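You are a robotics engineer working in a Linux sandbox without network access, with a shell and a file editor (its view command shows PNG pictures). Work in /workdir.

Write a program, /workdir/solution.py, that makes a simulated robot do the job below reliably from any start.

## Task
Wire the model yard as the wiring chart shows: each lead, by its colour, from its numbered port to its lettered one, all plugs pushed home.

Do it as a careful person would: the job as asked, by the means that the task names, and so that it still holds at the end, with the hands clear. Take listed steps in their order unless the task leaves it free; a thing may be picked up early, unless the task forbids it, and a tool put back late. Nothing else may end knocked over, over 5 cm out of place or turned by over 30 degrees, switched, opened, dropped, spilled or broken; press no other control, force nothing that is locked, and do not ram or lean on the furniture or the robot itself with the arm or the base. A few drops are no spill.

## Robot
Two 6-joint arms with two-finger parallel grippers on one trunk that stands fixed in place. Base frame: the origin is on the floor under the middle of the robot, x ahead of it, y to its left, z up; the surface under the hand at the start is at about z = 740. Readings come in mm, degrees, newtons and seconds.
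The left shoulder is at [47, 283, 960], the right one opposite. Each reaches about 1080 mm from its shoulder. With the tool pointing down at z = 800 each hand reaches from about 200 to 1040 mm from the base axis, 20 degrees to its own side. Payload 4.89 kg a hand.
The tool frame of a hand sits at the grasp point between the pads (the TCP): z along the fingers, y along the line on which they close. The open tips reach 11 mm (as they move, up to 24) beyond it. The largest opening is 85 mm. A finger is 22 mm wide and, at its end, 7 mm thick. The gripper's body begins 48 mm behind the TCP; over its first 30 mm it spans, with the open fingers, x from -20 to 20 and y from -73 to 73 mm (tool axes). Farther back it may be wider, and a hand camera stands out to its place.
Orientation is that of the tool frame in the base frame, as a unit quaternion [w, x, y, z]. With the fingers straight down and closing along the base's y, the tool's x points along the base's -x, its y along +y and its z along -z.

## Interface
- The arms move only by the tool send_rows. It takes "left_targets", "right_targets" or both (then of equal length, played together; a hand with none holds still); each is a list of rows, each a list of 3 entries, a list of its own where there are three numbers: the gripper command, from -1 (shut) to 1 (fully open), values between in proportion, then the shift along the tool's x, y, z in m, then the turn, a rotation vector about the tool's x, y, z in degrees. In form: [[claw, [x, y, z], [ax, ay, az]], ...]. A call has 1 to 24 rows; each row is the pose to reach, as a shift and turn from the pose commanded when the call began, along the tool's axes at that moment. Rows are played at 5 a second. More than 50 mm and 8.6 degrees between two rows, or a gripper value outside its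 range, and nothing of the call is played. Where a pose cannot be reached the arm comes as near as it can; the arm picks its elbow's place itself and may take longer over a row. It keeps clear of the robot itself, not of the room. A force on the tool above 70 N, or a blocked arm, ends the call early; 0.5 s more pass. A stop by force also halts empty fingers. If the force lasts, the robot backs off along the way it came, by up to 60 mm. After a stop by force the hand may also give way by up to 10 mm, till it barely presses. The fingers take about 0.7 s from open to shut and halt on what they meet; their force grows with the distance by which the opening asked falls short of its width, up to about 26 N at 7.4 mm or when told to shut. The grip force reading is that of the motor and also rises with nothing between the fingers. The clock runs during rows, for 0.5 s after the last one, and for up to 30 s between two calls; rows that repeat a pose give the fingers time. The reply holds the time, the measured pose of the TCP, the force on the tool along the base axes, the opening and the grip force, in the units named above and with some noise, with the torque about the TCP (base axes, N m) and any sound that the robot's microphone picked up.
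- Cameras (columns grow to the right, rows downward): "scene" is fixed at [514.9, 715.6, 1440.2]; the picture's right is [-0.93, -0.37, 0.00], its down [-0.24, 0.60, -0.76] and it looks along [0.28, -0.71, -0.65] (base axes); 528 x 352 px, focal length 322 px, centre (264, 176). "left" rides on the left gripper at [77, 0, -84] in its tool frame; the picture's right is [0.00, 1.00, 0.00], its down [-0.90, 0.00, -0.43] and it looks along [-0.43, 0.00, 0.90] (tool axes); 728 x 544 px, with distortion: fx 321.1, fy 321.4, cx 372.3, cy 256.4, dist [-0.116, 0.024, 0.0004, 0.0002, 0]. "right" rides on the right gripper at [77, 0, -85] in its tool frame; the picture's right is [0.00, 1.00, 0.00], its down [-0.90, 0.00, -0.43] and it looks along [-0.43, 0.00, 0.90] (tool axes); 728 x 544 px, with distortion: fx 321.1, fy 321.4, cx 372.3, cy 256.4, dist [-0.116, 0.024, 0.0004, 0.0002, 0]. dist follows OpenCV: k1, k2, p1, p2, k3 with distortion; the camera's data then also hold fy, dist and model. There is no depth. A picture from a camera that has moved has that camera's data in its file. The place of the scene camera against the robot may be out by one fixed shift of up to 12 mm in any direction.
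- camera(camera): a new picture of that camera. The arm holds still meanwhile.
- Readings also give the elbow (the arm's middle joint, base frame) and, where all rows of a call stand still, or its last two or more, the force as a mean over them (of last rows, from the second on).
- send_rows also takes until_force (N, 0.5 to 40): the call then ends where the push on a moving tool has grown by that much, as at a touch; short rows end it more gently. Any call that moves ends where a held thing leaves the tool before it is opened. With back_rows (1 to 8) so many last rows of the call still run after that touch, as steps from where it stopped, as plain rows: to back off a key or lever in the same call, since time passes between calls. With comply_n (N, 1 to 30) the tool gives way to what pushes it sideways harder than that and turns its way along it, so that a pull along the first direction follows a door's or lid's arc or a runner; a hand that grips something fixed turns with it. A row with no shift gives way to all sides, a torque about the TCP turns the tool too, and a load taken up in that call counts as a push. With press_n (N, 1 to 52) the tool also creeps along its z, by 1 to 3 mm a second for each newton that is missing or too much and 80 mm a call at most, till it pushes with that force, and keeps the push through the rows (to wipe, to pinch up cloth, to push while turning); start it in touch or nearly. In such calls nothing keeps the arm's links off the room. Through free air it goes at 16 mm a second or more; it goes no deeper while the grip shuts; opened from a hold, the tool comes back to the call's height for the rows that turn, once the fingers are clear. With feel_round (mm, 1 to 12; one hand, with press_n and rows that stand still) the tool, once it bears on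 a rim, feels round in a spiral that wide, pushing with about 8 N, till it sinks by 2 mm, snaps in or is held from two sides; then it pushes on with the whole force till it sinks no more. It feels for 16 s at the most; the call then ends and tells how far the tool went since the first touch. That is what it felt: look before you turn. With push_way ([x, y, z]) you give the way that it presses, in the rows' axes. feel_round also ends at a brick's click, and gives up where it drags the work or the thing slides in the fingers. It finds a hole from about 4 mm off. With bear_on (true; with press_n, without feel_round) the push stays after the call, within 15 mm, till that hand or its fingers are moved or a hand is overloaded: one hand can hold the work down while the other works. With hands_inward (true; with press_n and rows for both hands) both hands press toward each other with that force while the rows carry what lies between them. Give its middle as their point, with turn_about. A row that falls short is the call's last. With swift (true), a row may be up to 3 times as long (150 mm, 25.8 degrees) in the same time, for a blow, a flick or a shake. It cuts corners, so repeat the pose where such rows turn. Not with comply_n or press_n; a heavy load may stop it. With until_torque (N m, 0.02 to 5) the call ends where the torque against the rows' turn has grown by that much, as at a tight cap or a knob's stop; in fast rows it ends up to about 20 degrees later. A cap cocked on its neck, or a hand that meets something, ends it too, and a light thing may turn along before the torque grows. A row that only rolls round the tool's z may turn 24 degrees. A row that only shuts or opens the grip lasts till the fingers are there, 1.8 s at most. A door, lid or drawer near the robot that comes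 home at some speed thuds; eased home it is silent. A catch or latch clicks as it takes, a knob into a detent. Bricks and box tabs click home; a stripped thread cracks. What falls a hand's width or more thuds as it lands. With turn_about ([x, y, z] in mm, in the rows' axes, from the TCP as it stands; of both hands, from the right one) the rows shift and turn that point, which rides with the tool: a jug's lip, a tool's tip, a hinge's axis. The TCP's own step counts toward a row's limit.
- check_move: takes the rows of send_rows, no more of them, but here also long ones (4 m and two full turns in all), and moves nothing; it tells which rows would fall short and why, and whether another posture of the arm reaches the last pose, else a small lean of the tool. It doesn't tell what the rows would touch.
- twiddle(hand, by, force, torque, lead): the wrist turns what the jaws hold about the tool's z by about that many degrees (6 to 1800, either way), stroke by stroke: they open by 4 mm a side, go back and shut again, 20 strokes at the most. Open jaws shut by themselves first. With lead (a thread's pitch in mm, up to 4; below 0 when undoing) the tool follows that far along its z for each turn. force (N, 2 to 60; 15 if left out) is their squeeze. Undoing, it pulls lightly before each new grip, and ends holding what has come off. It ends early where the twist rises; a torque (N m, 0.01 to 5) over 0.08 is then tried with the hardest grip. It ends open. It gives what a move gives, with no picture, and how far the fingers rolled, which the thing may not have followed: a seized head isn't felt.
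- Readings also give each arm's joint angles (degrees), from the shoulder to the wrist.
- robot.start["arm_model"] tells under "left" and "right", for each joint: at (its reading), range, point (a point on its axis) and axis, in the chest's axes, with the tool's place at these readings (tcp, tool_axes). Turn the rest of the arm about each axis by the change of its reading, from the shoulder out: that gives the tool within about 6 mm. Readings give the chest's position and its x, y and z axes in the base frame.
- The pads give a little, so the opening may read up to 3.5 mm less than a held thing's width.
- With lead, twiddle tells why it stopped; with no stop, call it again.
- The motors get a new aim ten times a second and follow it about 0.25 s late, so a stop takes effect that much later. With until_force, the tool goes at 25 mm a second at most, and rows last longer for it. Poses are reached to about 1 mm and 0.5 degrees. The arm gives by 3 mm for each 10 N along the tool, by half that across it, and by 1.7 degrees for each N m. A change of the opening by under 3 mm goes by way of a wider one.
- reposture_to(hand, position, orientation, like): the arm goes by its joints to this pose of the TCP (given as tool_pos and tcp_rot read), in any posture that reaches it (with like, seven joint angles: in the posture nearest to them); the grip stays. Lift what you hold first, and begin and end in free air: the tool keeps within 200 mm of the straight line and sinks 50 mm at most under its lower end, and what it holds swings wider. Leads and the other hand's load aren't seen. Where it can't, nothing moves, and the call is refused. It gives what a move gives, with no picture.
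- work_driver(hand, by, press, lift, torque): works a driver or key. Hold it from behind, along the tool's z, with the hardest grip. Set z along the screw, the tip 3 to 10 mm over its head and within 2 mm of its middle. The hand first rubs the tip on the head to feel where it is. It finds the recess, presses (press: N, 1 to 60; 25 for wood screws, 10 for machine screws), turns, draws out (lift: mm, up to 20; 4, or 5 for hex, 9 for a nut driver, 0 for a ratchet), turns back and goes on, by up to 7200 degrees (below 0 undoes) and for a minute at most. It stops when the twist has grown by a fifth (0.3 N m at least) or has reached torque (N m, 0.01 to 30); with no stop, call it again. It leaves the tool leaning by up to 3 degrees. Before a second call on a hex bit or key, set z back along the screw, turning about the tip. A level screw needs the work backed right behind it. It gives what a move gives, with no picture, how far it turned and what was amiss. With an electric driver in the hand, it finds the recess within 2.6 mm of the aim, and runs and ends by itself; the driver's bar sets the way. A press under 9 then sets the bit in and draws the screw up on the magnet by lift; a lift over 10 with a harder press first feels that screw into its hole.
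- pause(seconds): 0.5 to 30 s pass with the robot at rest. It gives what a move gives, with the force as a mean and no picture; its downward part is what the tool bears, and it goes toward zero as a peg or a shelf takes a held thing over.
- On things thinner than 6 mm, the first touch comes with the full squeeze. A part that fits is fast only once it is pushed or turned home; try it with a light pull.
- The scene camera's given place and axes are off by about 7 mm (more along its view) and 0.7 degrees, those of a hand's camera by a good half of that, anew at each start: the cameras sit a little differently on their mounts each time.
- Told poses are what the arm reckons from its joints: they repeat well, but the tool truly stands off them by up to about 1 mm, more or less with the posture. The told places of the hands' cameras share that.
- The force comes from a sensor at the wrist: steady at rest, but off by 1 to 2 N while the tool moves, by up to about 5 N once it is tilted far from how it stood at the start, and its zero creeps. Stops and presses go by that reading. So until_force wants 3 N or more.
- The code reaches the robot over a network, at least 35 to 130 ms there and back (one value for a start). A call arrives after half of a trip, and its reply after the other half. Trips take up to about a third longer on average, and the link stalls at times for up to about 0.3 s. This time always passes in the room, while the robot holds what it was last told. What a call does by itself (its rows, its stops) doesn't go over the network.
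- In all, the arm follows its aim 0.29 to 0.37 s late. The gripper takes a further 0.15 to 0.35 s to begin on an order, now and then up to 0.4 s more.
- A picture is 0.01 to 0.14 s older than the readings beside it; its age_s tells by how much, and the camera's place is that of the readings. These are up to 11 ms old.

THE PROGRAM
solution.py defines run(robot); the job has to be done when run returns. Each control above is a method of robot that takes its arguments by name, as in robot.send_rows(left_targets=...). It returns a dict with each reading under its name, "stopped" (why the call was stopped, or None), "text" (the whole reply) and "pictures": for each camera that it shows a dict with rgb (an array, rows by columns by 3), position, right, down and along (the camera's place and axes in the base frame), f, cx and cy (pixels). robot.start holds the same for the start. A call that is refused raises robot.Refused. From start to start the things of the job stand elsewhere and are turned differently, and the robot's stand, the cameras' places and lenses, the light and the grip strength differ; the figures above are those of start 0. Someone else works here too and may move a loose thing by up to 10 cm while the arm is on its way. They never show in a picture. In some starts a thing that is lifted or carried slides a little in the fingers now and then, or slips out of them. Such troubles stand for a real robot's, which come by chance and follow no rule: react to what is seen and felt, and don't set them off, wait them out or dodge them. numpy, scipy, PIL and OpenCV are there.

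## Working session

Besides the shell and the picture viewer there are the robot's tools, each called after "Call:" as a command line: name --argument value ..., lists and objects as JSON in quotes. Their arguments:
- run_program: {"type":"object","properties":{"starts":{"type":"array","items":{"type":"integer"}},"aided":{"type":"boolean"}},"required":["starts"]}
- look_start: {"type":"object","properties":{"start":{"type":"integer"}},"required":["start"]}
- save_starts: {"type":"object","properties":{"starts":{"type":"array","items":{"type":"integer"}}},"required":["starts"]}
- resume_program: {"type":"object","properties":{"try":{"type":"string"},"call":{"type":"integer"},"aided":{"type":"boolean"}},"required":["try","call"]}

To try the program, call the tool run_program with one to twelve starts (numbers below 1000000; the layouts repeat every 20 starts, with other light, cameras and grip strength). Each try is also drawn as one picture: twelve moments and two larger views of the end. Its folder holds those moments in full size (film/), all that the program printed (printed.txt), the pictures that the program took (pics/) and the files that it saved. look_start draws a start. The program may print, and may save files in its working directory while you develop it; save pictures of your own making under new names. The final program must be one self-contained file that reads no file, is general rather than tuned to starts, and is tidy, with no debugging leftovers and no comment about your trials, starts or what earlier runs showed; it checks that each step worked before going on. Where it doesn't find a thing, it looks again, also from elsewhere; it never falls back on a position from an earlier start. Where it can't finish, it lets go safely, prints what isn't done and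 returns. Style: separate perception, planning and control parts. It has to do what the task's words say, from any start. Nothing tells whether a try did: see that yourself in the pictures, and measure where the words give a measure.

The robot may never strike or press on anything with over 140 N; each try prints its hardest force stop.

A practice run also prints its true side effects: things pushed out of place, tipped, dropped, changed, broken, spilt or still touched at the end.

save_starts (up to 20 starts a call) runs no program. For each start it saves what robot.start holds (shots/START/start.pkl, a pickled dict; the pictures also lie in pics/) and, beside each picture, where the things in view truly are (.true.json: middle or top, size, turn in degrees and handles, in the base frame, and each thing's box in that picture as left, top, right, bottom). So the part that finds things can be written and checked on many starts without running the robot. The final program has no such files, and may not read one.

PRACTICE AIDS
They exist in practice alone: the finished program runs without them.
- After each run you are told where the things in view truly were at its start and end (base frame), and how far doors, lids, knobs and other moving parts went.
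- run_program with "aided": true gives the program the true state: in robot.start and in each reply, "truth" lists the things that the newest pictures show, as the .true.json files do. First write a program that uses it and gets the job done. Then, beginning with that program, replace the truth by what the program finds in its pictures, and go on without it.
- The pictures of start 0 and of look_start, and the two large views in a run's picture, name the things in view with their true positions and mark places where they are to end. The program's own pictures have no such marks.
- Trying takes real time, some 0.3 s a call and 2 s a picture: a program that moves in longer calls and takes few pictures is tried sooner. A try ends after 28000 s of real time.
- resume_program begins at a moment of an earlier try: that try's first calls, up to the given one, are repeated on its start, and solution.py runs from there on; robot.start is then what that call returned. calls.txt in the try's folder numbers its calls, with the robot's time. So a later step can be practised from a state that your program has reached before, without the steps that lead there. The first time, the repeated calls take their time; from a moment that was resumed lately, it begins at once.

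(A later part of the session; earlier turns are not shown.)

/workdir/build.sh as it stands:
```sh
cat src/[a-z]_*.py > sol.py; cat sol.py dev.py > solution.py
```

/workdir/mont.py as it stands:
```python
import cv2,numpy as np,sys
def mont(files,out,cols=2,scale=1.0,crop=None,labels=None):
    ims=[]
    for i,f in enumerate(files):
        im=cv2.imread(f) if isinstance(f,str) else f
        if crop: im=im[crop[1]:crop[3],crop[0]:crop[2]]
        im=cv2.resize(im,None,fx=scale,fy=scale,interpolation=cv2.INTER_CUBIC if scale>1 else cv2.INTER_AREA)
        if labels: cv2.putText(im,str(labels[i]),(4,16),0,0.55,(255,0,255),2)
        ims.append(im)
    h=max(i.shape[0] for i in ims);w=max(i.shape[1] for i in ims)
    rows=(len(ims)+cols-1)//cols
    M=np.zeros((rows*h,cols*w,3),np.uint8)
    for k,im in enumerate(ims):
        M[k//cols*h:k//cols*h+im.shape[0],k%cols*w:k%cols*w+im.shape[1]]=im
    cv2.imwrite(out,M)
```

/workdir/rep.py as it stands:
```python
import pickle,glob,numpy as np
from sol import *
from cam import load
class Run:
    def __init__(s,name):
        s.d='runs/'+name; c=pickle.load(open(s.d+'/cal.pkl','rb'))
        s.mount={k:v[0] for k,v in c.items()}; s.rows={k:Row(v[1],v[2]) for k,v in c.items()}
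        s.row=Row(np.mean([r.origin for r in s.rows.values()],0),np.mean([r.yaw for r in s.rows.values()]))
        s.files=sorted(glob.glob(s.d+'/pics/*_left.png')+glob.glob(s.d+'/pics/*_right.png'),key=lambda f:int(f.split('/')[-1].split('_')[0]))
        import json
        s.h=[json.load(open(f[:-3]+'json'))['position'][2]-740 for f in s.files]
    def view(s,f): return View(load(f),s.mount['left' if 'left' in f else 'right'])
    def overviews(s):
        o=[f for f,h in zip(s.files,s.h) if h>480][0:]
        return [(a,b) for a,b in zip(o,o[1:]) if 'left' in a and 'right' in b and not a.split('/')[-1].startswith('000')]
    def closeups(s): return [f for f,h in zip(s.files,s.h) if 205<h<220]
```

```bash
cd /workdir && cat src/p_job.py dev.py
```

```text
# ======================================================================================
# The job
# ======================================================================================

# Views of the ports that calibrate the left hand's camera; the right hand takes their mirror images.
# Each is (place along the row, distance, yaw, lean, roll). The last one faces the labels.
CALIBRATION_VIEWS = ((130, 300, 0, 15, 0), (130, 250, -40, 28, 0), (160, 230, 0, 30, 20),
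                     (150, 250, 35, 28, 0), (100, 230, 0, 30, -20), (60, 250, 0, 42, 0))
CAMERA_PLACE, CAMERA_SIGHT = np.array([77.0, 0.0, -84.0]), unit([-0.35, 0.0, 0.94])

# How far a viewpoint is moved (ahead, to the hand's own side, up) each time that a look has to be repeated.
SIDESTEPS = np.array([(0, 0, 0), (30, -45, 10), (-35, 45, 25), (-20, -20, 45)], float)


class Job:
    MOST_STEPS = 60

    def __init__(self, robot):
        self.hands = {side: Hand(robot, side) for side in ("left", "right")}
        self.row = None
        self.wiring = None
        self.memory = Memory()

    # -- looking

    def survey(self, sidestep):
        """Finds the ports, calibrates both cameras on them and reads the chart."""
        for hand in self.hands.values():
            hand.move(Pose(np.array([500.0, hand.sign * 240, 1000]) + hand.mirrored(sidestep), 0, 15), rest=1)
        self.row = find_row([hand.look() for hand in self.hands.values()])
        if self.row is None:
            raise Setback("the ports can't be found")
        left, right = self.hands.values()
        left.row = right.row = self.row
        right.go_home(400)
        labels = self.calibrate_camera(left, sidestep)
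        left.go_home(400)
        labels.update(self.calibrate_camera(right, sidestep))
        self.row = Row((left.row.origin + right.row.origin) / 2, (left.row.yaw + right.row.yaw) / 2)
        right.move(Pose(self.row.point(130, -30, 280) + right.mirrored(sidestep), self.row.yaw, 80), rest=1)
        self.wiring = read_chart(right.look(), right.row, labels)
        right.go_home()
        if self.wiring is None:
            raise Setback("the chart can't be read")

    def calibrate_camera(self, hand, sidestep):
        """Returns the labels of the ports on the hand's own side."""
        pictures = []
        for along, reach, yaw, lean, roll in CALIBRATION_VIEWS:
            pose = Pose(self.row.point(0, hand.sign * along, 30) + hand.mirrored(sidestep) / 2,
                        self.row.yaw + hand.sign * yaw, lean, hand.sign * roll)
            hand.move(pose.shifted(-pose.rotation @ (CAMERA_PLACE + reach * CAMERA_SIGHT)), rest=2)
            pictures.append(hand.look().picture)
        mount, row, misfit = calibrate(pictures, self.row)
        if misfit > 0.9:
            raise Setback(f"the {hand.side} camera doesn't see the ports well")
        hand.mount, hand.row = mount, row
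        return {name: port_label(View(pictures[-1], mount), row, name)
                for name, along in PORTS.items() if hand.sign * along >= 0}

    def overview(self, sidestep):
        self.withdraw(sidestep)
        return TableMap([hand.look() for hand in self.hands.values()], self.row, self.memory.filled)

    def inspect(self):
        """Looks at the ports from close by and forgets the plugs that are no longer in them."""
        self.withdraw()
        for hand in self.hands.values():
            doubtful = {port: colour for port, colour in self.memory.filled.items() if hand.sign * (PORTS[port] + 1) > 0}
            for sidestep in SIDESTEPS[:3]:
                if doubtful:
                    table = hand.look_at_ports(sidestep)
                    doubtful = {port: colour for port, colour in doubtful.items() if not table.holds(port, colour)}
            for port, colour in doubtful.items():
                print(f"the {colour} plug has come out of port {port}")
                del self.memory.filled[port]
            hand.sounds.clear()
            hand.go_home()

    # -- working

    def withdraw(self, sidestep=SIDESTEPS[0]):
        for hand in sorted(self.hands.values(), key=lambda hand: hand.aim.position[2]):
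            hand.go_home(sidestep=sidestep)

    def make_room(self, side, poses):
        """Takes the other hand out of the way of one that is to go through these poses."""
        other = self.hands["right" if side == "left" else "left"]
        farthest = max((other.sign * self.row.along(pose.position) for pose in poses), default=-np.inf)
        if farthest > -70:
            other.go_home(min(farthest + 360, 480 if other.side == "right" else 620))

    def carry_out(self, step):
        hand, memory = self.hands[step.side], self.memory
        try:
            self.make_room(step.side, step.stations)
            if step.source:
                hand.unplug(step.source)
                del memory.filled[step.source]
            elif step.plug:
                hand.pick_plug(step.plug, step.grip, memory.filled)
            else:
                hand.pick_cord(step.colour, step.grip, memory.filled)
            hand.carry(step)
            if step.port:
                hand.push_home(step.port)
                memory.filled[step.port] = step.colour
                memory.moves[step.colour] = 0
            else:
                hand.set_down()
                memory.moves[step.colour] += 1
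            hand.let_go()
        except Setback as setback:
            print(setback)
            memory.failures.append((step.colour, step.grip.position))
            if step.port not in memory.filled:
                hand.back_out(step)

    def press_all(self):
        """Presses each plug once more, since a tug at its lead may have loosened it unheard and unseen."""
        for side, hand in self.hands.items():
            ports = [port for port in PORTS if side == max(
                self.hands, key=lambda name: self.hands[name].workspace.slack(seat_grip(self.row, port)))]
            self.make_room(side, [seat_grip(self.row, port) for port in ports])
            for port in ports:
                try:
                    if not hand.press_again(port):
                        print(f"port {port} is empty")
                        del self.memory.filled[port]
                except Setback as setback:
                    print(setback)
                    hand.let_go()
            hand.go_home()

    def undone(self):
        return [f"{colour} in port {port}" for colour, ports in self.wiring.items()
                for port in ports if port not in self.memory.filled]

    def heard_pop(self):
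        """Whether a plug was heard to leave its port since the last inspection."""
        return any("pop" in hand.sounds for hand in self.hands.values())

    def wire(self):
        """Works step by step, choosing each from a fresh look, until an inspection finds every plug home."""
        workspaces = {side: hand.workspace for side, hand in self.hands.items()}
        misses = 0
        for _ in range(self.MOST_STEPS):
            with reported():
                if not self.undone() or self.heard_pop():
                    self.inspect()
                if not self.undone():
                    self.press_all()
                if self.heard_pop():
                    continue
                if not self.undone() or misses == 2 * len(SIDESTEPS):
                    return
                table = self.overview(SIDESTEPS[misses % len(SIDESTEPS)])
                step = Planner(table, self.wiring, workspaces, self.memory).next_step()
                if step:
                    misses = 0
                    self.carry_out(step)
                else:
                    misses += 1
                    self.memory.failures.clear()


@contextmanager
def reported():
    """Prints a setback and goes on."""
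    try:
        yield
    except Setback as setback:
        print(setback)


def run(robot):
    job = Job(robot)
    for sidestep in SIDESTEPS:
        if job.wiring is None:
            with reported():
                job.survey(sidestep)
    if job.wiring is None:
        print("not done: no lead is wired")
        return
    job.wire()
    with reported():
        job.withdraw()
    print("not done: " + ", ".join(job.undone()) if job.undone() else "all leads are wired")


# ---- development hooks ----
import pickle as _pickle
_LOG=open('log.txt','w')
def log(*a): print(*a,file=_LOG,flush=True)
_N=[0]
_BGR={'red':(0,0,255),'orange':(0,130,255),'yellow':(0,230,230),'green':(0,200,0),'blue':(255,80,0),'purple':(220,0,160),'white':(255,255,255)}
def _draw(m,plugs=(),marks=()):
    a=np.clip(m.image*140,0,255).astype('u1')[...,::-1].copy()
    for p in plugs:
        h,l=heading(p.yaw),heading(p.yaw+90)
        q=m.cell(np.array([p.centre+h*u+l*v for u,v in[(-16,-9),(14,-9),(26,0),(14,9),(-16,9)]]))
        cv2.polylines(a,[np.round(q*16).astype('i4')],True,(255,255,0) if plug_is_clear(m,p) else (0,0,0),1,cv2.LINE_AA,4)
    for pt,yaw in marks:
        q=m.cell(np.array([pt+heading(yaw+90)*15,pt-heading(yaw+90)*15]))
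        cv2.polylines(a,[np.round(q*16).astype('i4')],False,(255,0,255),3,cv2.LINE_AA,4)
    return a[:,::-1].copy()
_ns=Planner.next_step
def _next(self):
    s=_ns(self);_N[0]+=1;r=self.row
    def oa(p): return f'({r.out(p):.0f},{r.along(p):.0f})'
    if s is None: d='None';marks=[]
    else:
        d=f'{s.side[0].upper()} {s.colour} {"plug" if s.plug else "CORD"} {oa(s.grip.position)} y{s.grip.yaw:.0f} c{s.cost:.1f} -> '+(f'{oa(s.lay[0].position)} ' if s.lay[1:] else '')+(s.port or oa(s.lay[-1].position))+(f' from {s.source}' if s.source else '')+(f' b{s.plug.burial:.2f}' if s.plug and s.plug.burial else '')
        marks=[(p.position,p.yaw) for p in (s.grip,s.lay[0],s.lay[-1])]
    log('STEP',_N[0],d)
    im=_draw(self.table,[p for v in self.plugs.values() for p in v],marks)
    cv2.putText(im,f'{_N[0]} {d}',(10,595),0,1.0,(255,255,255),2);cv2.imwrite(f'map{_N[0]:02d}.jpg',im)
    return s
Planner.next_step=_next
_take=Arm.take
def _t(self,reply):
    _take(self,reply);h=self.side;self.robot_calls=getattr(self,'robot_calls',0)
    _C[0]+=1
    heard=[l for l in reply['text'].splitlines() if l.startswith('heard')]
    if reply['stopped'] or heard or self.opening==0: log('  ',_C[0],h,reply['t'],reply[h+'_tool_pos'],'F',reply[h+'_ft_force'],'w',reply[h+'_width'],'TOUCH' if 'as was asked' in (reply['stopped'] or '') else reply['stopped'],heard)
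Arm.take=_t
_C=[0]
_look=Arm.look
def _l(self):
    _C[0]+=1;return _look(self)
Arm.look=_l
_sv=Job.survey
def _s(self,*a):
    _sv(self,*a)
    _pickle.dump({s:(h.mount,h.row.origin,h.row.yaw) for s,h in self.hands.items()},open('cal.pkl','wb'))
    log(self.wiring,[(h.mount.round(1),h.row.origin.round(1),round(h.row.yaw,2)) for h in self.hands.values()])
Job.survey=_s
_cal=calibrate
def calibrate(*a):
    r=_cal(*a);log('misfit',round(r[2],2));return r
_si=Setback.__init__
def _i(self,*a): _si(self,*a);log('SETBACK',*a)
Setback.__init__=_i
_run=run
def run(robot):
    import traceback
    try: _run(robot)
    except Exception: log(traceback.format_exc());print(traceback.format_exc()[-600:])
```

```bash
cd /workdir && ls runs | tail -12 && cat mm.py && cat t.py && python mm.py 009_start105 3 10 0.4
```

```text
007_start77
007_start79
008_start80
008_start81
008_start84
008_start97
009_start100
009_start102
009_start105
009_start113
009_start117
009_start120
import sys,glob
from mont import mont
n=sys.argv[1]; a,b=int(sys.argv[2]),int(sys.argv[3]); sc=float(sys.argv[4]) if len(sys.argv)>4 else 0.45
f=sorted(glob.glob(f'runs/{n}/map*.jpg'))[a-1:b]
mont(f,'v/a.png',max(1,int(1700/(1180*sc))),sc)
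from rep import *
import time,sys
st=pickle.load(open('shots/0/start.pkl','rb'))
W={s:Workspace(st,s) for s in('left','right')}
wiring={'red': ('1', 'B'), 'orange': ('7', 'G'), 'yellow': ('3', 'D'), 'green': ('4', 'C'), 'blue': ('2', 'A'), 'purple': ('6', 'E'), 'white': ('5', 'F')}
def desc(s,r):
    oa=lambda p:f'({r.out(p):.0f},{r.along(p):.0f})'
    return s and f'{s.side[0].upper()} {s.colour} {"plug" if s.plug else "CORD"} {oa(s.grip.position)} y{s.grip.yaw:.0f} c{s.cost:.1f} -> '+(f'{oa(s.lay[0].position)} ' if s.lay[1:] else '')+(s.port or oa(s.lay[-1].position))
if __name__=='__main__':
  for n in [f'007_start{k}' for k in (60,61,62,65,77,79)]+['008_start84','008_start97']:
    r=Run(n); a,b=r.overviews()[0]; t0=time.time()
    m=TableMap([r.view(a),r.view(b)],r.row)
    p=Planner(m,wiring,W,Memory()); s=p.next_step()
    print(n,r.row.origin.round(),desc(s,r.row),round(time.time()-t0,1))
    for c in COLOURS:
        q=p.plan(c); print('   ',c,[round(q.burial,2) for q in p.free_plugs[c]],p.uppermost(c),q and round(float(q[0]),1),q and desc(q[1],r.row),'|',desc(p.parking(c),r.row))
```

View /workdir/v/a.png

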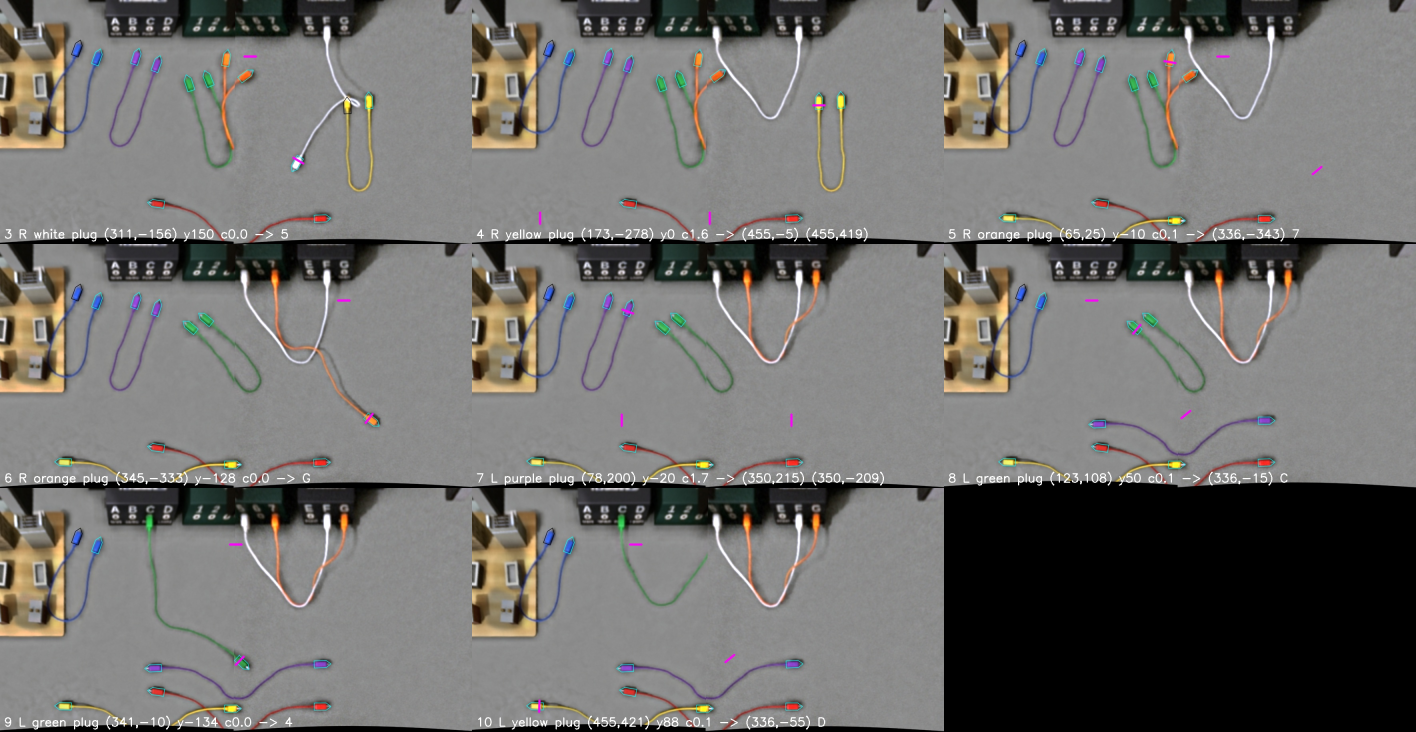

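```bash
cd /workdir && sh build.sh && python -c "import solution" && rm -f log.txt
```

```text
(no output)
```

Call:
run_program --starts '[122,123,126,127,128,129]'

```text
start 122: the program ran to its end; ended at 881 s after 465 calls; force stops 0; side effects: none; picture: runs/010_start122/film.png
truly, at the start (base frame, mm): red lead middle [670.0, -159.0, 744.0]; red plug middle [798.0, -170.0, 747.0], turned -106.0 degrees; red plug middle [782.0, -222.0, 747.0], turned -108.0 degrees; blue lead middle [655.0, 170.0, 743.0]; blue plug middle [760.0, 243.0, 747.0], turned -67.0 degrees; blue plug middle [781.0, 194.0, 747.0], turned -67.0 degrees; yellow lead middle [761.0, -417.0, 743.0]; yellow plug middle [886.0, -446.0, 747.0], turned -116.0 degrees; yellow plug middle [863.0, -495.0, 747.0], turned -116.0 degrees; green lead middle [666.0, 62.0, 743.0]; green plug middle [792.0, 46.0, 747.0], turned -120.0 degrees; green plug middle [776.0, -7.0, 747.0], turned -110.0 degrees; white lead middle [728.0, -260.0, 743.0]; white plug middle [858.0, -236.0, 747.0], turned -104.0 degrees; white plug middle [845.0, -289.0, 747.0], turned -104.0 degrees; purple lead middle [743.0, 80.0, 743.0]
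truly, at the end (base frame, mm): red lead middle [757.0, 89.0, 755.0]; red plug middle [876.0, 160.0, 775.0], turned -90.0 degrees; red plug middle [876.0, 8.0, 774.0], turned -90.0 degrees; blue lead middle [766.0, 84.0, 752.0]; blue plug middle [876.0, 200.0, 774.0], turned -90.0 degrees; blue plug middle [876.0, -28.0, 773.0], turned -90.0 degrees; yellow lead middle [756.0, 1.0, 755.0]; yellow plug middle [876.0, 80.0, 773.0], turned -90.0 degrees; yellow plug middle [876.0, -64.0, 774.0], turned -90.0 degrees; green lead middle [765.0, 11.0, 751.0]; green plug middle [876.0, 120.0, 774.0], turned -90.0 degrees; green plug middle [876.0, -100.0, 774.0], turned -90.0 degrees; white lead middle [763.0, -248.0, 752.0]; white plug middle [876.0, -136.0, 774.0], turned -90.0 degrees; white plug middle [876.0, -330.0, 773.0], turned -90.0 degrees; purple lead middle [756.0, -239.0, 753.0]
all leads are wired

start 123: the program ran to its end; ended at 903 s after 471 calls; force stops 0; side effects: none; picture: runs/010_start123/film.png
truly, at the start (base frame, mm): red lead middle [672.0, -149.0, 743.0]; red plug middle [799.0, -130.0, 747.0], turned -94.0 degrees; red plug middle [795.0, -184.0, 747.0], turned -94.0 degrees; blue lead middle [652.0, 245.0, 743.0]; blue plug middle [789.0, 278.0, 747.0], turned -77.0 degrees; blue plug middle [759.0, 228.0, 747.0], turned -73.0 degrees; yellow lead middle [805.0, -353.0, 743.0]; yellow plug middle [929.0, -397.0, 747.0], turned -129.0 degrees; yellow plug middle [895.0, -439.0, 747.0], turned -129.0 degrees; green lead middle [640.0, 28.0, 743.0]; green plug middle [757.0, 80.0, 747.0], turned -78.0 degrees; green plug middle [768.0, 27.0, 747.0], turned -78.0 degrees; white lead middle [642.0, -271.0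, 743.0]; white plug middle [765.0, -233.0, 747.0], turned -85.0 degrees; white plug middle [770.0, -287.0, 747.0], turned -85.0 degrees; purple lead middle [641.0, 145.0, 743.0]
truly, at the end (base frame, mm): red lead middle [761.0, 151.0, 768.0]; red plug middle [876.0, 210.0, 774.0], turned -90.0 degrees; red plug middle [876.0, 58.0, 774.0], turned 90.0 degrees; blue lead middle [766.0, 133.0, 753.0]; blue plug middle [876.0, 250.0, 774.0], turned -90.0 degrees; blue plug middle [876.0, 22.0, 773.0], turned -90.0 degrees; yellow lead middle [757.0, 47.0, 757.0]; yellow plug middle [876.0, 130.0, 774.0], turned -90.0 degrees; yellow plug middle [876.0, -14.0, 774.0], turned -90.0 degrees; green lead middle [765.0, 61.0, 751.0]; green plug middle [876.0, 170.0, 774.0], turned -90.0 degrees; green plug middle [876.0, -50.0, 774.0], turned -90.0 degrees; white lead middle [762.0, -182.0, 751.0]; white plug middle [876.0, -86.0, 774.0], turned -90.0 degrees; white plug middle [876.0, -280.0, 774.0], turned -90.0 degrees; purple lead middle [755.0, -187.0, 755.0]
all leads are wired

start 126: the program ran to its end; ended at 923 s after 482 calls; force stops 0; side effects: none; picture: runs/010_start126/film.png
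truly, at the start (base frame, mm): red lead middle [596.0, -189.0, 743.0]; red plug middle [722.0, -171.0, 747.0], turned -94.0 degrees; red plug middle [718.0, -225.0, 747.0], turned -94.0 degrees; blue lead middle [527.0, 135.0, 743.0]; blue plug middle [650.0, 171.0, 747.0], turned -86.0 degrees; blue plug middle [654.0, 117.0, 747.0], turned -86.0 degrees; yellow lead middle [684.0, -386.0, 743.0]; yellow plug middle [810.0, -414.0, 747.0], turned -114.0 degrees; yellow plug middle [787.0, -463.0, 747.0], turned -114.0 degrees; green lead middle [563.0, -10.0, 743.0]; green plug middle [688.0, 21.0, 747.0], turned -88.0 degrees; green plug middle [690.0, -33.0, 747.0], turned -88.0 degrees; white lead middle [500.0, -228.0, 743.0]; white plug middle [627.0, -210.0, 747.0], turned -94.0 degrees; white plug middle [623.0, -264.0, 747.0], turned -94.0 degrees; purple lead middle [605.0, 74.0, 746.0]
truly, at the end (base frame, mm): red lead middle [657.0, 75.0, 754.0]; red plug middle [776.0, 160.0, 774.0], turned -90.0 degrees; red plug middle [776.0, 8.0, 774.0], turned -90.0 degrees; blue lead middle [666.0, 78.0, 753.0]; blue plug middle [776.0, 200.0, 774.0], turned -90.0 degrees; blue plug middle [776.0, -28.0, 774.0], turned -90.0 degrees; yellow lead middle [657.0, 2.0, 753.0]; yellow plug middle [776.0, 80.0, 774.0], turned -90.0 degrees; yellow plug middle [776.0, -64.0, 774.0], turned -90.0 degrees; green lead middle [690.0, 19.0, 757.0]; green plug middle [776.0, 120.0, 774.0], turned -90.0 degrees; green plug middle [776.0, -100.0, 774.0], turned -90.0 degrees; white lead middle [661.0, -235.0, 752.0]; white plug middle [776.0, -136.0, 774.0], turned -90.0 degrees; white plug middle [776.0, -330.0, 774.0], turned -90.0 degrees; purple lead middle [657.0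, -233.0, 758.0]
the red plug is hemmed in
the red plug is hemmed in
all leads are wired

start 127: the program ran to its end; ended at 1102 s after 593 calls; force stops 0; side effects: none; picture: runs/010_start127/film.png
truly, at the start (base frame, mm): red lead middle [469.0, 47.0, 743.0]; red plug middle [596.0, 35.0, 747.0], turned -95.0 degrees; red plug middle [584.0, 0.0, 747.0], turned -106.0 degrees; blue lead middle [479.0, 437.0, 743.0]; blue plug middle [605.0, 407.0, 747.0], turned -119.0 degrees; blue plug middle [579.0, 360.0, 747.0], turned -119.0 degrees; yellow lead middle [639.0, -247.0, 743.0]; yellow plug middle [760.0, -289.0, 747.0], turned -121.0 degrees; yellow plug middle [733.0, -335.0, 747.0], turned -121.0 degrees; green lead middle [566.0, 117.0, 743.0]; green plug middle [680.0, 179.0, 747.0], turned -73.0 degrees; green plug middle [694.0, 127.0, 747.0], turned -74.0 degrees; white lead middle [513.0, -183.0, 743.0]; white plug middle [624.0, -118.0, 747.0], turned -70.0 degrees; white plug middle [640.0, -169.0, 747.0], turned -70.0 degrees; purple lead middle [532.0, 272.0, 743.0]
truly, at the end (base frame, mm): red lead middle [683.0, 209.0, 752.0]; red plug middle [726.0, 158.0, 774.0], turned -90.0 degrees; red plug middle [726.0, 310.0, 775.0], turned -90.0 degrees; blue lead middle [622.0, 217.0, 762.0]; blue plug middle [726.0, 350.0, 774.0], turned 90.0 degrees; blue plug middle [726.0, 122.0, 774.0], turned -90.0 degrees; yellow lead middle [620.0, 173.0, 772.0]; yellow plug middle [726.0, 230.0, 774.0], turned -75.0 degrees; yellow plug middle [726.0, 86.0, 774.0], turned -100.0 degrees; green lead middle [615.0, 164.0, 752.0]; green plug middle [726.0, 270.0, 774.0], turned -90.0 degrees; green plug middle [726.0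, 50.0, 775.0], turned -90.0 degrees; white lead middle [626.0, -82.0, 760.0]; white plug middle [726.0, 14.0, 775.0], turned -90.0 degrees; white plug middle [726.0, -180.0, 774.0], turned -90.0 degrees; purple lead middle [606.0, -76.0, 751.0]
the plug doesn't go into port D
all leads are wired

start 128: the program ran to its end; ended at 942 s after 482 calls; force stops 0; side effects: none; picture: runs/010_start128/film.png
truly, at the start (base frame, mm): red lead middle [607.0, -30.0, 743.0]; red plug middle [727.0, -70.0, 747.0], turned -117.0 degrees; red plug middle [702.0, -118.0, 747.0], turned -117.0 degrees; blue lead middle [529.0, 253.0, 743.0]; blue plug middle [634.0, 321.0, 747.0], turned -71.0 degrees; blue plug middle [656.0, 273.0, 747.0], turned -76.0 degrees; yellow lead middle [502.0, -270.0, 743.0]; yellow plug middle [629.0, -291.0, 747.0], turned -111.0 degrees; yellow plug middle [609.0, -341.0, 747.0], turned -111.0 degrees; green lead middle [611.0, 85.0, 743.0]; green plug middle [726.0, 142.0, 747.0], turned -76.0 degrees; green plug middle [740.0, 90.0, 747.0], turned -76.0 degrees; white lead middle [593.0, -203.0, 743.0]; white plug middle [720.0, -188.0, 747.0], turned -95.0 degrees; white plug middle [715.0, -241.0, 747.0], turned -95.0 degrees; purple lead middle [595.0, 235.0, 743.0]
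truly, at the end (base frame, mm): red lead middle [658.0, 190.0, 754.0]; red plug middle [776.0, 260.0, 774.0], turned -90.0 degrees; red plug middle [776.0, 108.0, 775.0], turned -90.0 degrees; blue lead middle [667.0, 183.0, 752.0]; blue plug middle [776.0, 300.0, 775.0], turned -90.0 degrees; blue plug middle [776.0, 72.0, 774.0], turned -90.0 degrees; yellow lead middle [657.0, 100.0, 753.0]; yellow plug middle [776.0, 180.0, 775.0], turned -90.0 degrees; yellow plug middle [776.0, 36.0, 774.0], turned -90.0 degrees; green lead middle [665.0, 108.0, 751.0]; green plug middle [776.0, 220.0, 774.0], turned -90.0 degrees; green plug middle [776.0, 0.0, 774.0], turned -90.0 degrees; white lead middle [662.0, -136.0, 751.0]; white plug middle [776.0, -36.0, 774.0], turned -90.0 degrees; white plug middle [776.0, -230.0, 774.0], turned -90.0 degrees; purple lead middle [655.0, -124.0, 755.0]
all leads are wired

start 129: the program ran to its end; ended at 903 s after 458 calls; force stops 0; side effects: none; picture: runs/010_start129/film.png
truly, at the start (base frame, mm): red lead middle [654.0, -81.0, 743.0]; red plug middle [771.0, -133.0, 747.0], turned -125.0 degrees; red plug middle [739.0, -176.0, 747.0], turned -124.0 degrees; blue lead middle [682.0, 230.0, 743.0]; blue plug middle [766.0, 326.0, 747.0], turned -53.0 degrees; blue plug middle [799.0, 283.0, 747.0], turned -53.0 degrees; yellow lead middle [608.0, -409.0, 743.0]; yellow plug middle [727.0, -361.0, 747.0], turned -80.0 degrees; yellow plug middle [736.0, -414.0, 747.0], turned -80.0 degrees; green lead middle [575.0, -35.0, 743.0]; green plug middle [694.0, 14.0, 747.0], turned -79.0 degrees; green plug middle [703.0, -39.0, 747.0], turned -79.0 degrees; white lead middle [623.0, -275.0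, 743.0]; white plug middle [749.0, -249.0, 747.0], turned -90.0 degrees; white plug middle [748.0, -303.0, 747.0], turned -90.0 degrees; purple lead middle [602.0, 188.0, 743.0]
truly, at the end (base frame, mm): red lead middle [708.0, 141.0, 753.0]; red plug middle [826.0, 210.0, 774.0], turned -90.0 degrees; red plug middle [826.0, 58.0, 775.0], turned -90.0 degrees; blue lead middle [716.0, 136.0, 754.0]; blue plug middle [826.0, 250.0, 774.0], turned -90.0 degrees; blue plug middle [826.0, 22.0, 774.0], turned -90.0 degrees; yellow lead middle [707.0, 51.0, 751.0]; yellow plug middle [826.0, 130.0, 774.0], turned -90.0 degrees; yellow plug middle [826.0, -14.0, 773.0], turned -90.0 degrees; green lead middle [752.0, 78.0, 752.0]; green plug middle [826.0, -50.0, 774.0], turned -90.0 degrees; green plug middle [826.0, 170.0, 774.0], turned -90.0 degrees; white lead middle [711.0, -182.0, 752.0]; white plug middle [826.0, -86.0, 774.0], turned -90.0 degrees; white plug middle [826.0, -280.0, 774.0], turned -90.0 degrees; purple lead middle [705.0, -173.0, 754.0]
all leads are wired
```

```bash
cd /workdir && for k in 126 127; do echo == $k; grep -E "STEP|SETBACK|pop" runs/010_start$k/log.txt | cut -c6-75 | paste - -; done; ls runs/010_start127/film runs/010_start127 | head -40; cat mont.py
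```

```text
== 126
1 L orange plug (54,-2) y-12 c1.2 -> (425,215) (425,-209) b0.20	2 L purple plug (63,170) y14 c1.9 -> (425,395) (425,-29)
3 R green plug (106,65) y0 c0.3 -> (362,97) 4	4 L green plug (374,103) y-201 c0.0 -> C
5 L blue plug (142,215) y4 c0.0 -> (314,336) 2	6 L blue plug (306,329) y120 c0.0 -> A
7 L red plug (73,-69) y-2 c0.0 -> (314,-4) B	CK the red plug is hemmed in
8 L red plug (73,-69) y-2 c0.0 -> (314,-4) B	CK the red plug is hemmed in
9 L red plug (78,-123) y-2 c0.1 -> (336,343) 1	10 L red plug (334,334) y132 c0.0 -> B
11 R yellow plug (6,-360) y-24 c0.1 -> (336,271) 3	12 L yellow plug (338,272) y132 c0.0 -> D
13 R white plug (172,-162) y-2 c0.0 -> (314,34) F	14 R white plug (309,33) y126 c0.0 -> 5
15 R purple plug (425,-24) y-88 c0.0 -> (314,74) E	16 R purple plug (306,50) y124 c0.0 -> 6
17 R orange plug (425,-205) y-86 c0.0 -> (314,-6) G	18 R orange plug (267,-55) y106 c0.0 -> 7
== 127
1 R white plug (120,-168) y20 c1.2 -> (425,-215) (425,209) b0.28	2 L orange plug (49,-45) y22 c2.4 -> (365,275) (365,-149) b0.33
3 L purple plug (83,226) y-10 c0.4 -> (319,-188) 6	4 R purple plug (332,-186) y-136 c0.0 -> E b0.35
5 R orange plug (358,257) y82 c0.4 -> (328,-196) 7	6 R orange plug (357,-190) y-134 c0.0 -> G b0.42
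7 L green plug (50,75) y12 c1.9 -> (335,275) (335,-149)	8 L red plug (117,9) y26 c0.0 -> (314,-4) B
9 L red plug (242,69) y-150 c0.0 -> 1	10 L green plug (334,-147) y-88 c0.0 -> (314,264) 4
11 L green plug (302,261) y126 c0.0 -> C	12 L blue plug (165,315) y-28 c0.0 -> (314,336) 2
13 L blue plug (287,262) y128 c0.0 -> A	14 R white plug (425,209) y88 c0.2 -> (396,-142) 5
15 R white plug (408,-138) y196 c0.0 -> F	16 R yellow CORD (293,-273) y-17 c3.2 -> (325,-125) (290,-190)
17 R yellow CORD (293,-180) y-65 c4.2 -> (400,50) (373,-20)	18 L yellow CORD (357,-21) y-70 c5.6 -> (425,150) (404,80)
19 L yellow plug (429,135) y120 c0.0 -> (314,-84) D	CK the plug doesn't go into port D
20 L yellow plug (376,61) y36 c0.0 -> (314,300) 3	21 L yellow plug (263,250) y166 c0.0 -> D
runs/010_start127:
cal.pkl
calls.txt
film
film.png
log.txt
map01.jpg
map02.jpg
map03.jpg
map04.jpg
map05.jpg
map06.jpg
map07.jpg
map08.jpg
map09.jpg
map10.jpg
map11.jpg
map12.jpg
map13.jpg
map14.jpg
map15.jpg
map16.jpg
map17.jpg
map18.jpg
map19.jpg
map20.jpg
map21.jpg
pics
printed.txt
solution.py

runs/010_start127/film:
00_0s.png
01_41s.png
02_83s.png
03_127s.png
04_185s.png
05_261s.png
06_367s.png
07_510s.png
import cv2,numpy as np,sys
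def mont(files,out,cols=2,scale=1.0,crop=None,labels=None):
    ims=[]
    for i,f in enumerate(files):
        im=cv2.imread(f) if isinstance(f,str) else f
        if crop: im=im[crop[1]:crop[3],crop[0]:crop[2]]
        im=cv2.resize(im,None,fx=scale,fy=scale,interpolation=cv2.INTER_CUBIC if scale>1 else cv2.INTER_AREA)
        if labels: cv2.putText(im,str(labels[i]),(4,16),0,0.55,(255,0,255),2)
        ims.append(im)
    h=max(i.shape[0] for i in ims);w=max(i.shape[1] for i in ims)
    rows=(len(ims)+cols-1)//cols
    M=np.zeros((rows*h,cols*w,3),np.uint8)
    for k,im in enumerate(ims):
        M[k//cols*h:k//cols*h+im.shape[0],k%cols*w:k%cols*w+im.shape[1]]=im
    cv2.imwrite(out,M)
```

View /workdir/runs/010_start127/film.png

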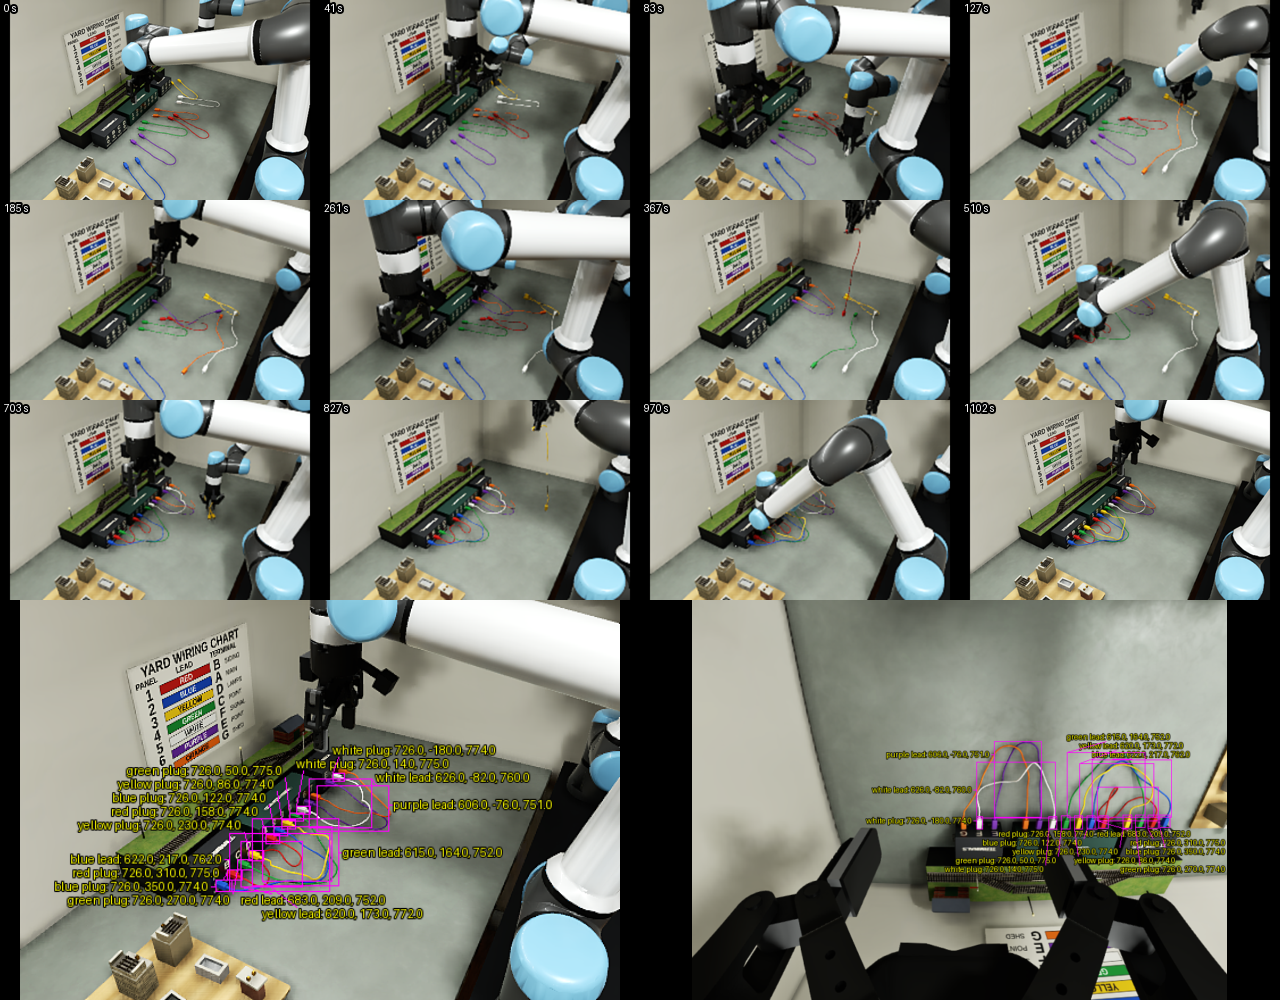

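```bash
cd /workdir && python mm.py 010_start127 1 21 0.33
```

```text
(no output)
```

View /workdir/v/a.png

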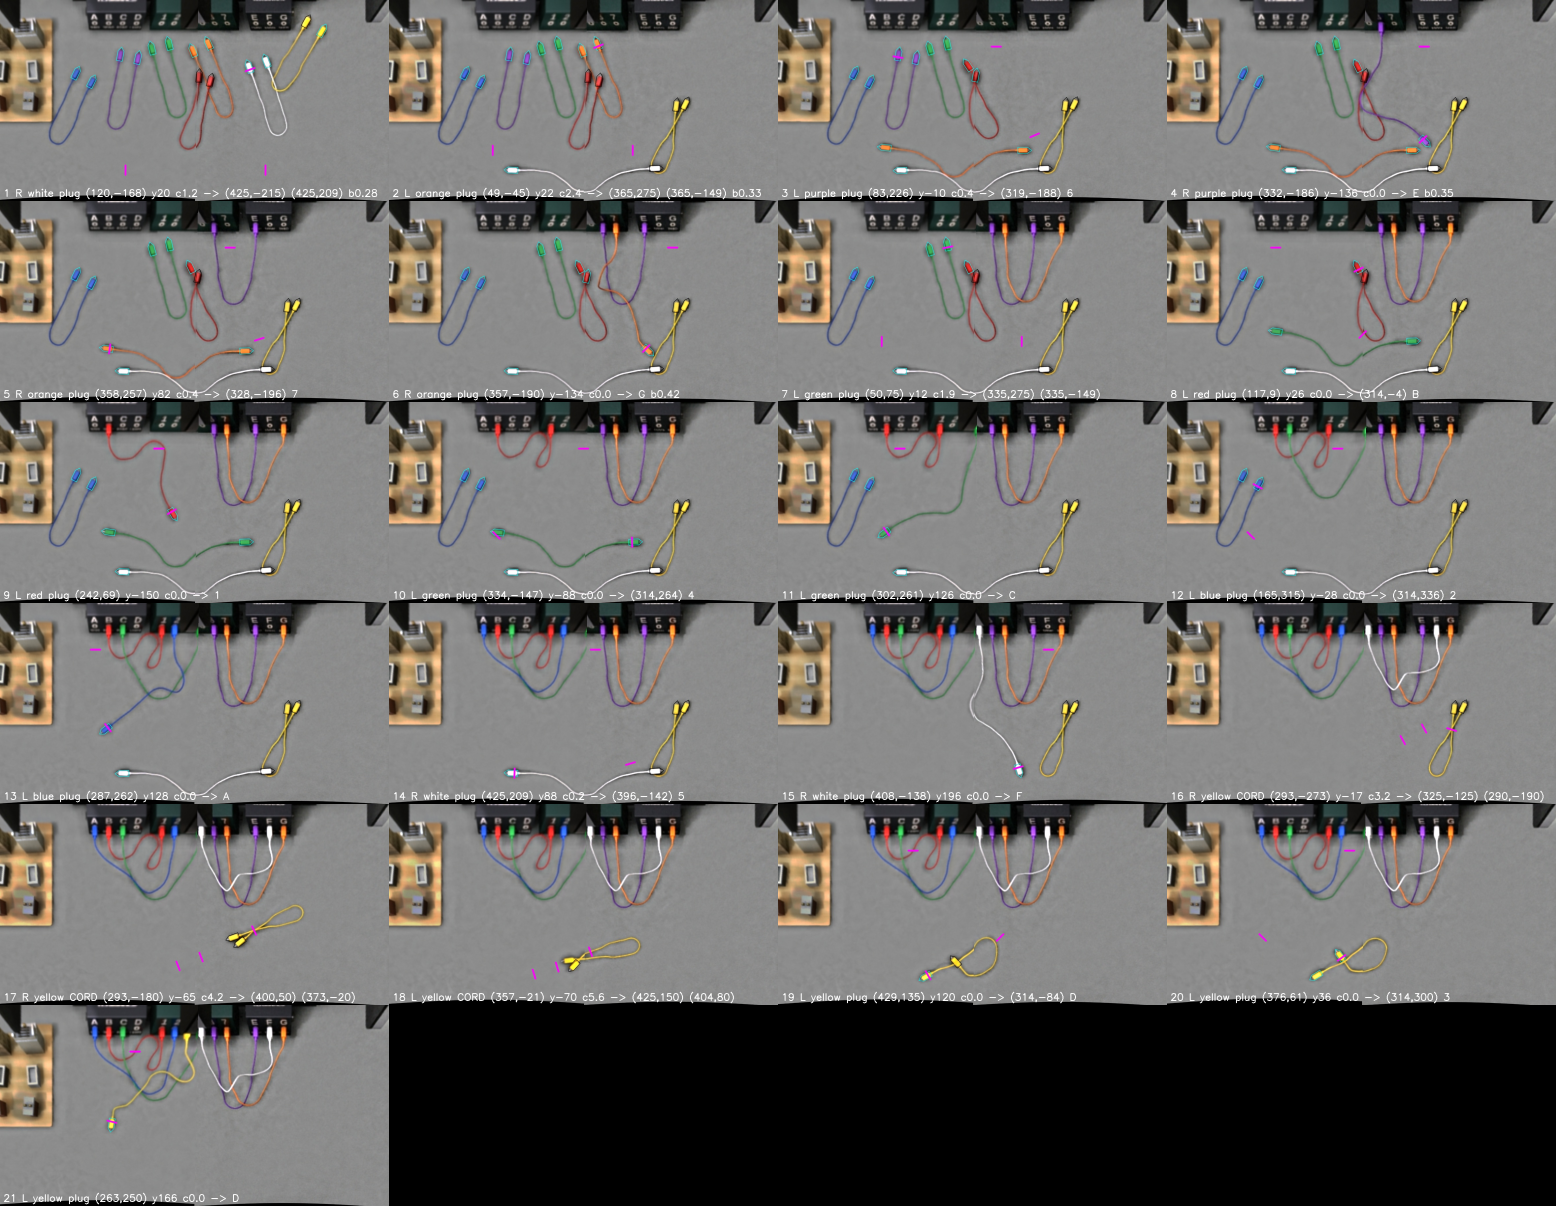

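```bash
cd /workdir && sed -n '/STEP 16/,/STEP 21/p' runs/010_start127/log.txt | cut -c1-130 | head -90; cat rep.py dbg.py
```

```text
STEP 16 R yellow CORD (293,-273) y-17 c3.2 -> (325,-125) (290,-190)
   350 right 673.2 [446.3, -223.1, 764.1] F [1.0, 0.0, 0.8] w 17.6 TOUCH []
   352 right 675.7 [446.5, -223.6, 765.1] F [1.0, 0.3, -0.1] w 2.3 None []
   353 right 677.6 [446.3, -223.2, 886.2] F [0.5, 0.1, -0.5] w 2.3 None []
   354 right 683.0 [415.7, -75.1, 886.0] F [0.7, 0.4, -0.5] w 2.3 None []
   355 right 685.1 [450.0, -139.5, 775.4] F [0.6, 0.4, 0.2] w 2.3 None []
   356 right 686.3 [450.3, -139.9, 767.9] F [0.6, 0.2, 0.4] w 2.3 None []
STEP 17 R yellow CORD (293,-180) y-65 c4.2 -> (400,50) (373,-20)
   367 right 704.6 [446.3, -133.3, 764.0] F [0.4, 0.5, 0.5] w 18.3 TOUCH []
   369 right 707.1 [446.6, -133.3, 764.9] F [0.4, 0.4, 0.1] w 2.3 None []
   370 right 708.9 [447.3, -130.4, 886.9] F [0.6, 0.3, -0.7] w 2.3 None []
   371 right 712.8 [341.2, 100.1, 887.3] F [0.6, 0.0, -0.5] w 2.3 None []
   372 right 714.8 [367.0, 30.2, 775.9] F [0.4, 0.4, 0.2] w 2.3 None []
   373 right 716.1 [367.4, 30.4, 767.0] F [0.5, 0.5, 0.2] w 2.3 None []
STEP 18 L yellow CORD (357,-21) y-70 c5.6 -> (425,150) (404,80)
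   387 left 737.3 [383.8, 29.3, 764.1] F [0.0, -0.5, 0.7] w 17.9 TOUCH []
   389 left 739.9 [383.7, 29.4, 765.1] F [0.2, -0.8, -0.1] w 2.0 None []
   390 left 741.7 [381.9, 29.1, 886.0] F [0.8, -0.3, -0.4] w 2.0 None []
   391 left 745.2 [313.7, 200.0, 885.4] F [0.3, -0.4, -0.3] w 2.0 None []
   392 left 747.2 [335.8, 130.4, 775.4] F [-0.2, 0.2, 0.9] w 2.0 None []
   393 left 748.5 [336.1, 130.2, 767.1] F [0.1, -0.2, 0.5] w 2.0 None []
STEP 19 L yellow plug (429,135) y120 c0.0 -> (314,-84) D
   406 left 770.1 [310.8, 187.0, 768.1] F [0.0, 0.4, -0.1] w 14.0 None []
   407 left 774.7 [349.1, 100.7, 1254.7] F [-0.3, 0.1, -0.2] w 14.0 None []
   408 left 778.8 [424.2, -32.8, 1255.0] F [0.9, 0.2, 0.1] w 14.0 None []
   409 left 784.2 [688.0, 231.1, 840.1] F [0.8, 0.4, 0.1] w 14.0 None []
   410 left 786.1 [704.2, 231.4, 796.2] F [0.9, 0.1, 0.4] w 14.0 None []
   411 left 787.2 [704.2, 231.4, 796.2] F [0.7, 0.0, 0.2] w 14.0 None []
   412 left 788.2 [704.2, 231.2, 795.0] F [0.9, -0.1, -0.1] w 14.0 None []
   413 left 790.7 [717.3, 230.1, 796.4] F [-0.6, -0.1, 1.4] w 14.0 TOUCH []
   414 left 792.5 [705.1, 231.0, 798.3] F [1.1, -0.2, -0.2] w 14.0 None []
   415 left 793.6 [705.1, 231.0, 798.3] F [1.3, -0.2, -0.5] w 14.0 None []
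   416 left 794.6 [703.7, 231.6, 798.2] F [1.5, -0.3, -0.2] w 14.0 None []
   417 left 797.2 [717.6, 229.9, 797.0] F [0.1, 0.0, -2.0] w 14.0 TOUCH []
   418 left 799.1 [704.3, 231.3, 792.4] F [0.4, -0.1, -0.6] w 14.0 None []
   419 left 801.2 [712.9, 230.9, 792.4] F [-1.6, -0.6, 0.2] w 14.0 TOUCH []
   420 left 803.1 [704.9, 231.4, 801.3] F [0.6, -0.2, 0.0] w 14.0 None []
   421 left 804.1 [704.9, 231.4, 801.2] F [0.8, 0.0, -0.2] w 14.0 None []
   422 left 805.2 [704.2, 230.8, 801.8] F [0.8, 0.5, 0.2] w 14.0 None []
   423 left 807.4 [712.9, 230.4, 800.3] F [-1.9, -0.5, -0.4] w 14.0 TOUCH []
   424 left 809.2 [705.2, 230.8, 790.0] F [0.8, 0.2, 0.2] w 14.0 None []
   425 left 810.3 [705.2, 230.8, 790.0] F [0.8, -0.1, 0.1] w 14.0 None []
   426 left 811.4 [703.9, 231.2, 788.8] F [1.0, -0.1, 0.0] w 14.0 None []
   427 left 813.6 [712.8, 230.9, 788.5] F [-0.5, 0.0, -1.0] w 14.0 TOUCH []
   428 left 815.5 [704.8, 231.4, 803.9] F [0.4, 0.0, -0.3] w 14.0 None []
   429 left 816.5 [704.8, 231.5, 803.8] F [0.9, 0.1, -0.2] w 14.0 None []
   430 left 817.6 [704.3, 230.7, 804.9] F [1.0, 0.3, -0.5] w 14.0 None []
   431 left 819.8 [712.8, 230.8, 804.3] F [-1.1, -0.4, -0.3] w 14.0 TOUCH []
   432 left 821.4 [688.9, 230.3, 805.0] F [0.9, 0.0, 0.0] w 14.0 None []
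SETBACK the plug doesn't go into port D
   433 left 826.9 [427.0, -35.3, 1240.3] F [0.6, -0.3, -0.7] w 14.0 None []
   434 left 832.3 [331.0, 130.2, 891.3] F [-0.1, -0.1, 0.2] w 14.0 None []
   435 left 833.8 [312.1, 183.8, 813.7] F [0.2, 0.0, 0.3] w 14.0 None []
   436 left 836.6 [311.5, 183.4, 767.6] F [-0.2, 0.5, 0.1] w 14.0 None []
STEP 20 L yellow plug (376,61) y36 c0.0 -> (314,300) 3
   450 left 859.6 [364.6, 112.1, 768.2] F [0.6, 0.2, 0.3] w 14.0 None []
   451 left 864.3 [311.4, 184.6, 1254.9] F [0.6, 0.0, -0.5] w 14.0 None []
   452 left 868.5 [425.6, 350.0, 1254.5] F [0.6, -0.9, -0.5] w 14.0 None []
   453 left 874.0 [688.5, 86.6, 838.4] F [1.1, 0.1, 0.4] w 14.0 None []
   454 left 875.8 [704.4, 87.6, 794.4] F [1.0, 0.1, -0.3] w 14.0 None []
   455 left 876.9 [704.4, 87.6, 794.5] F [1.3, -0.1, 0.0] w 14.0 None []
   456 left 877.9 [704.4, 87.8, 795.3] F [1.3, 0.0, -0.3] w 14.0 None []
   457 left 880.4 [721.3, 86.3, 795.2] F [-14.9, -0.1, 4.1] w 14.0 None ['heard: snap']
STEP 21 L yellow plug (263,250) y166 c0.0 -> D
import pickle,glob,numpy as np
from sol import *
from cam import load
class Run:
    def __init__(s,name):
        s.d='runs/'+name; c=pickle.load(open(s.d+'/cal.pkl','rb'))
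        s.mount={k:v[0] for k,v in c.items()}; s.rows={k:Row(v[1],v[2]) for k,v in c.items()}
        s.row=Row(np.mean([r.origin for r in s.rows.values()],0),np.mean([r.yaw for r in s.rows.values()]))
        s.files=sorted(glob.glob(s.d+'/pics/*_left.png')+glob.glob(s.d+'/pics/*_right.png'),key=lambda f:int(f.split('/')[-1].split('_')[0]))
        import json
        s.h=[json.load(open(f[:-3]+'json'))['position'][2]-740 for f in s.files]
    def view(s,f): return View(load(f),s.mount['left' if 'left' in f else 'right'])
    def overviews(s):
        o=[f for f,h in zip(s.files,s.h) if h>480][0:]
        return [(a,b) for a,b in zip(o,o[1:]) if 'left' in a and 'right' in b and not a.split('/')[-1].startswith('000')]
    def closeups(s): return [f for f,h in zip(s.files,s.h) if 205<h<220]
import cv2,numpy as np
BGR={'red':(0,0,255),'orange':(0,130,255),'yellow':(0,230,230),'green':(0,200,0),'blue':(255,80,0),'purple':(220,0,160),'white':(255,255,255)}
def draw(m,plugs=(),marks=()):
    from sol import heading
    a=np.clip(m.image*140,0,255).astype('u1')[...,::-1].copy()
    b=np.zeros(a.shape,'f4')
    for c,e in m.evidence.items(): b+=e[...,None]*np.array(BGR[c])
    b[m.scenery]=60; b=np.clip(b,0,255).astype('u1')
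    for im in(a,b):
      for p in plugs:
        h,l=heading(p.yaw),heading(p.yaw+90)
        q=m.cell(np.array([p.centre+h*u+l*v for u,v in[(-14,-7),(14,-7),(24,0),(14,7),(-14,7)]]))
        cv2.polylines(im,[np.round(q*16).astype('i4')],True,(255,255,0),1,cv2.LINE_AA,4)
      for pt,yaw in marks:
        q=m.cell(np.array([pt+heading(yaw+90)*15,pt-heading(yaw+90)*15]))
        cv2.polylines(im,[np.round(q*16).astype('i4')],False,(255,0,255),2,cv2.LINE_AA,4)
    return a[:,::-1].copy(),b[:,::-1].copy()
```

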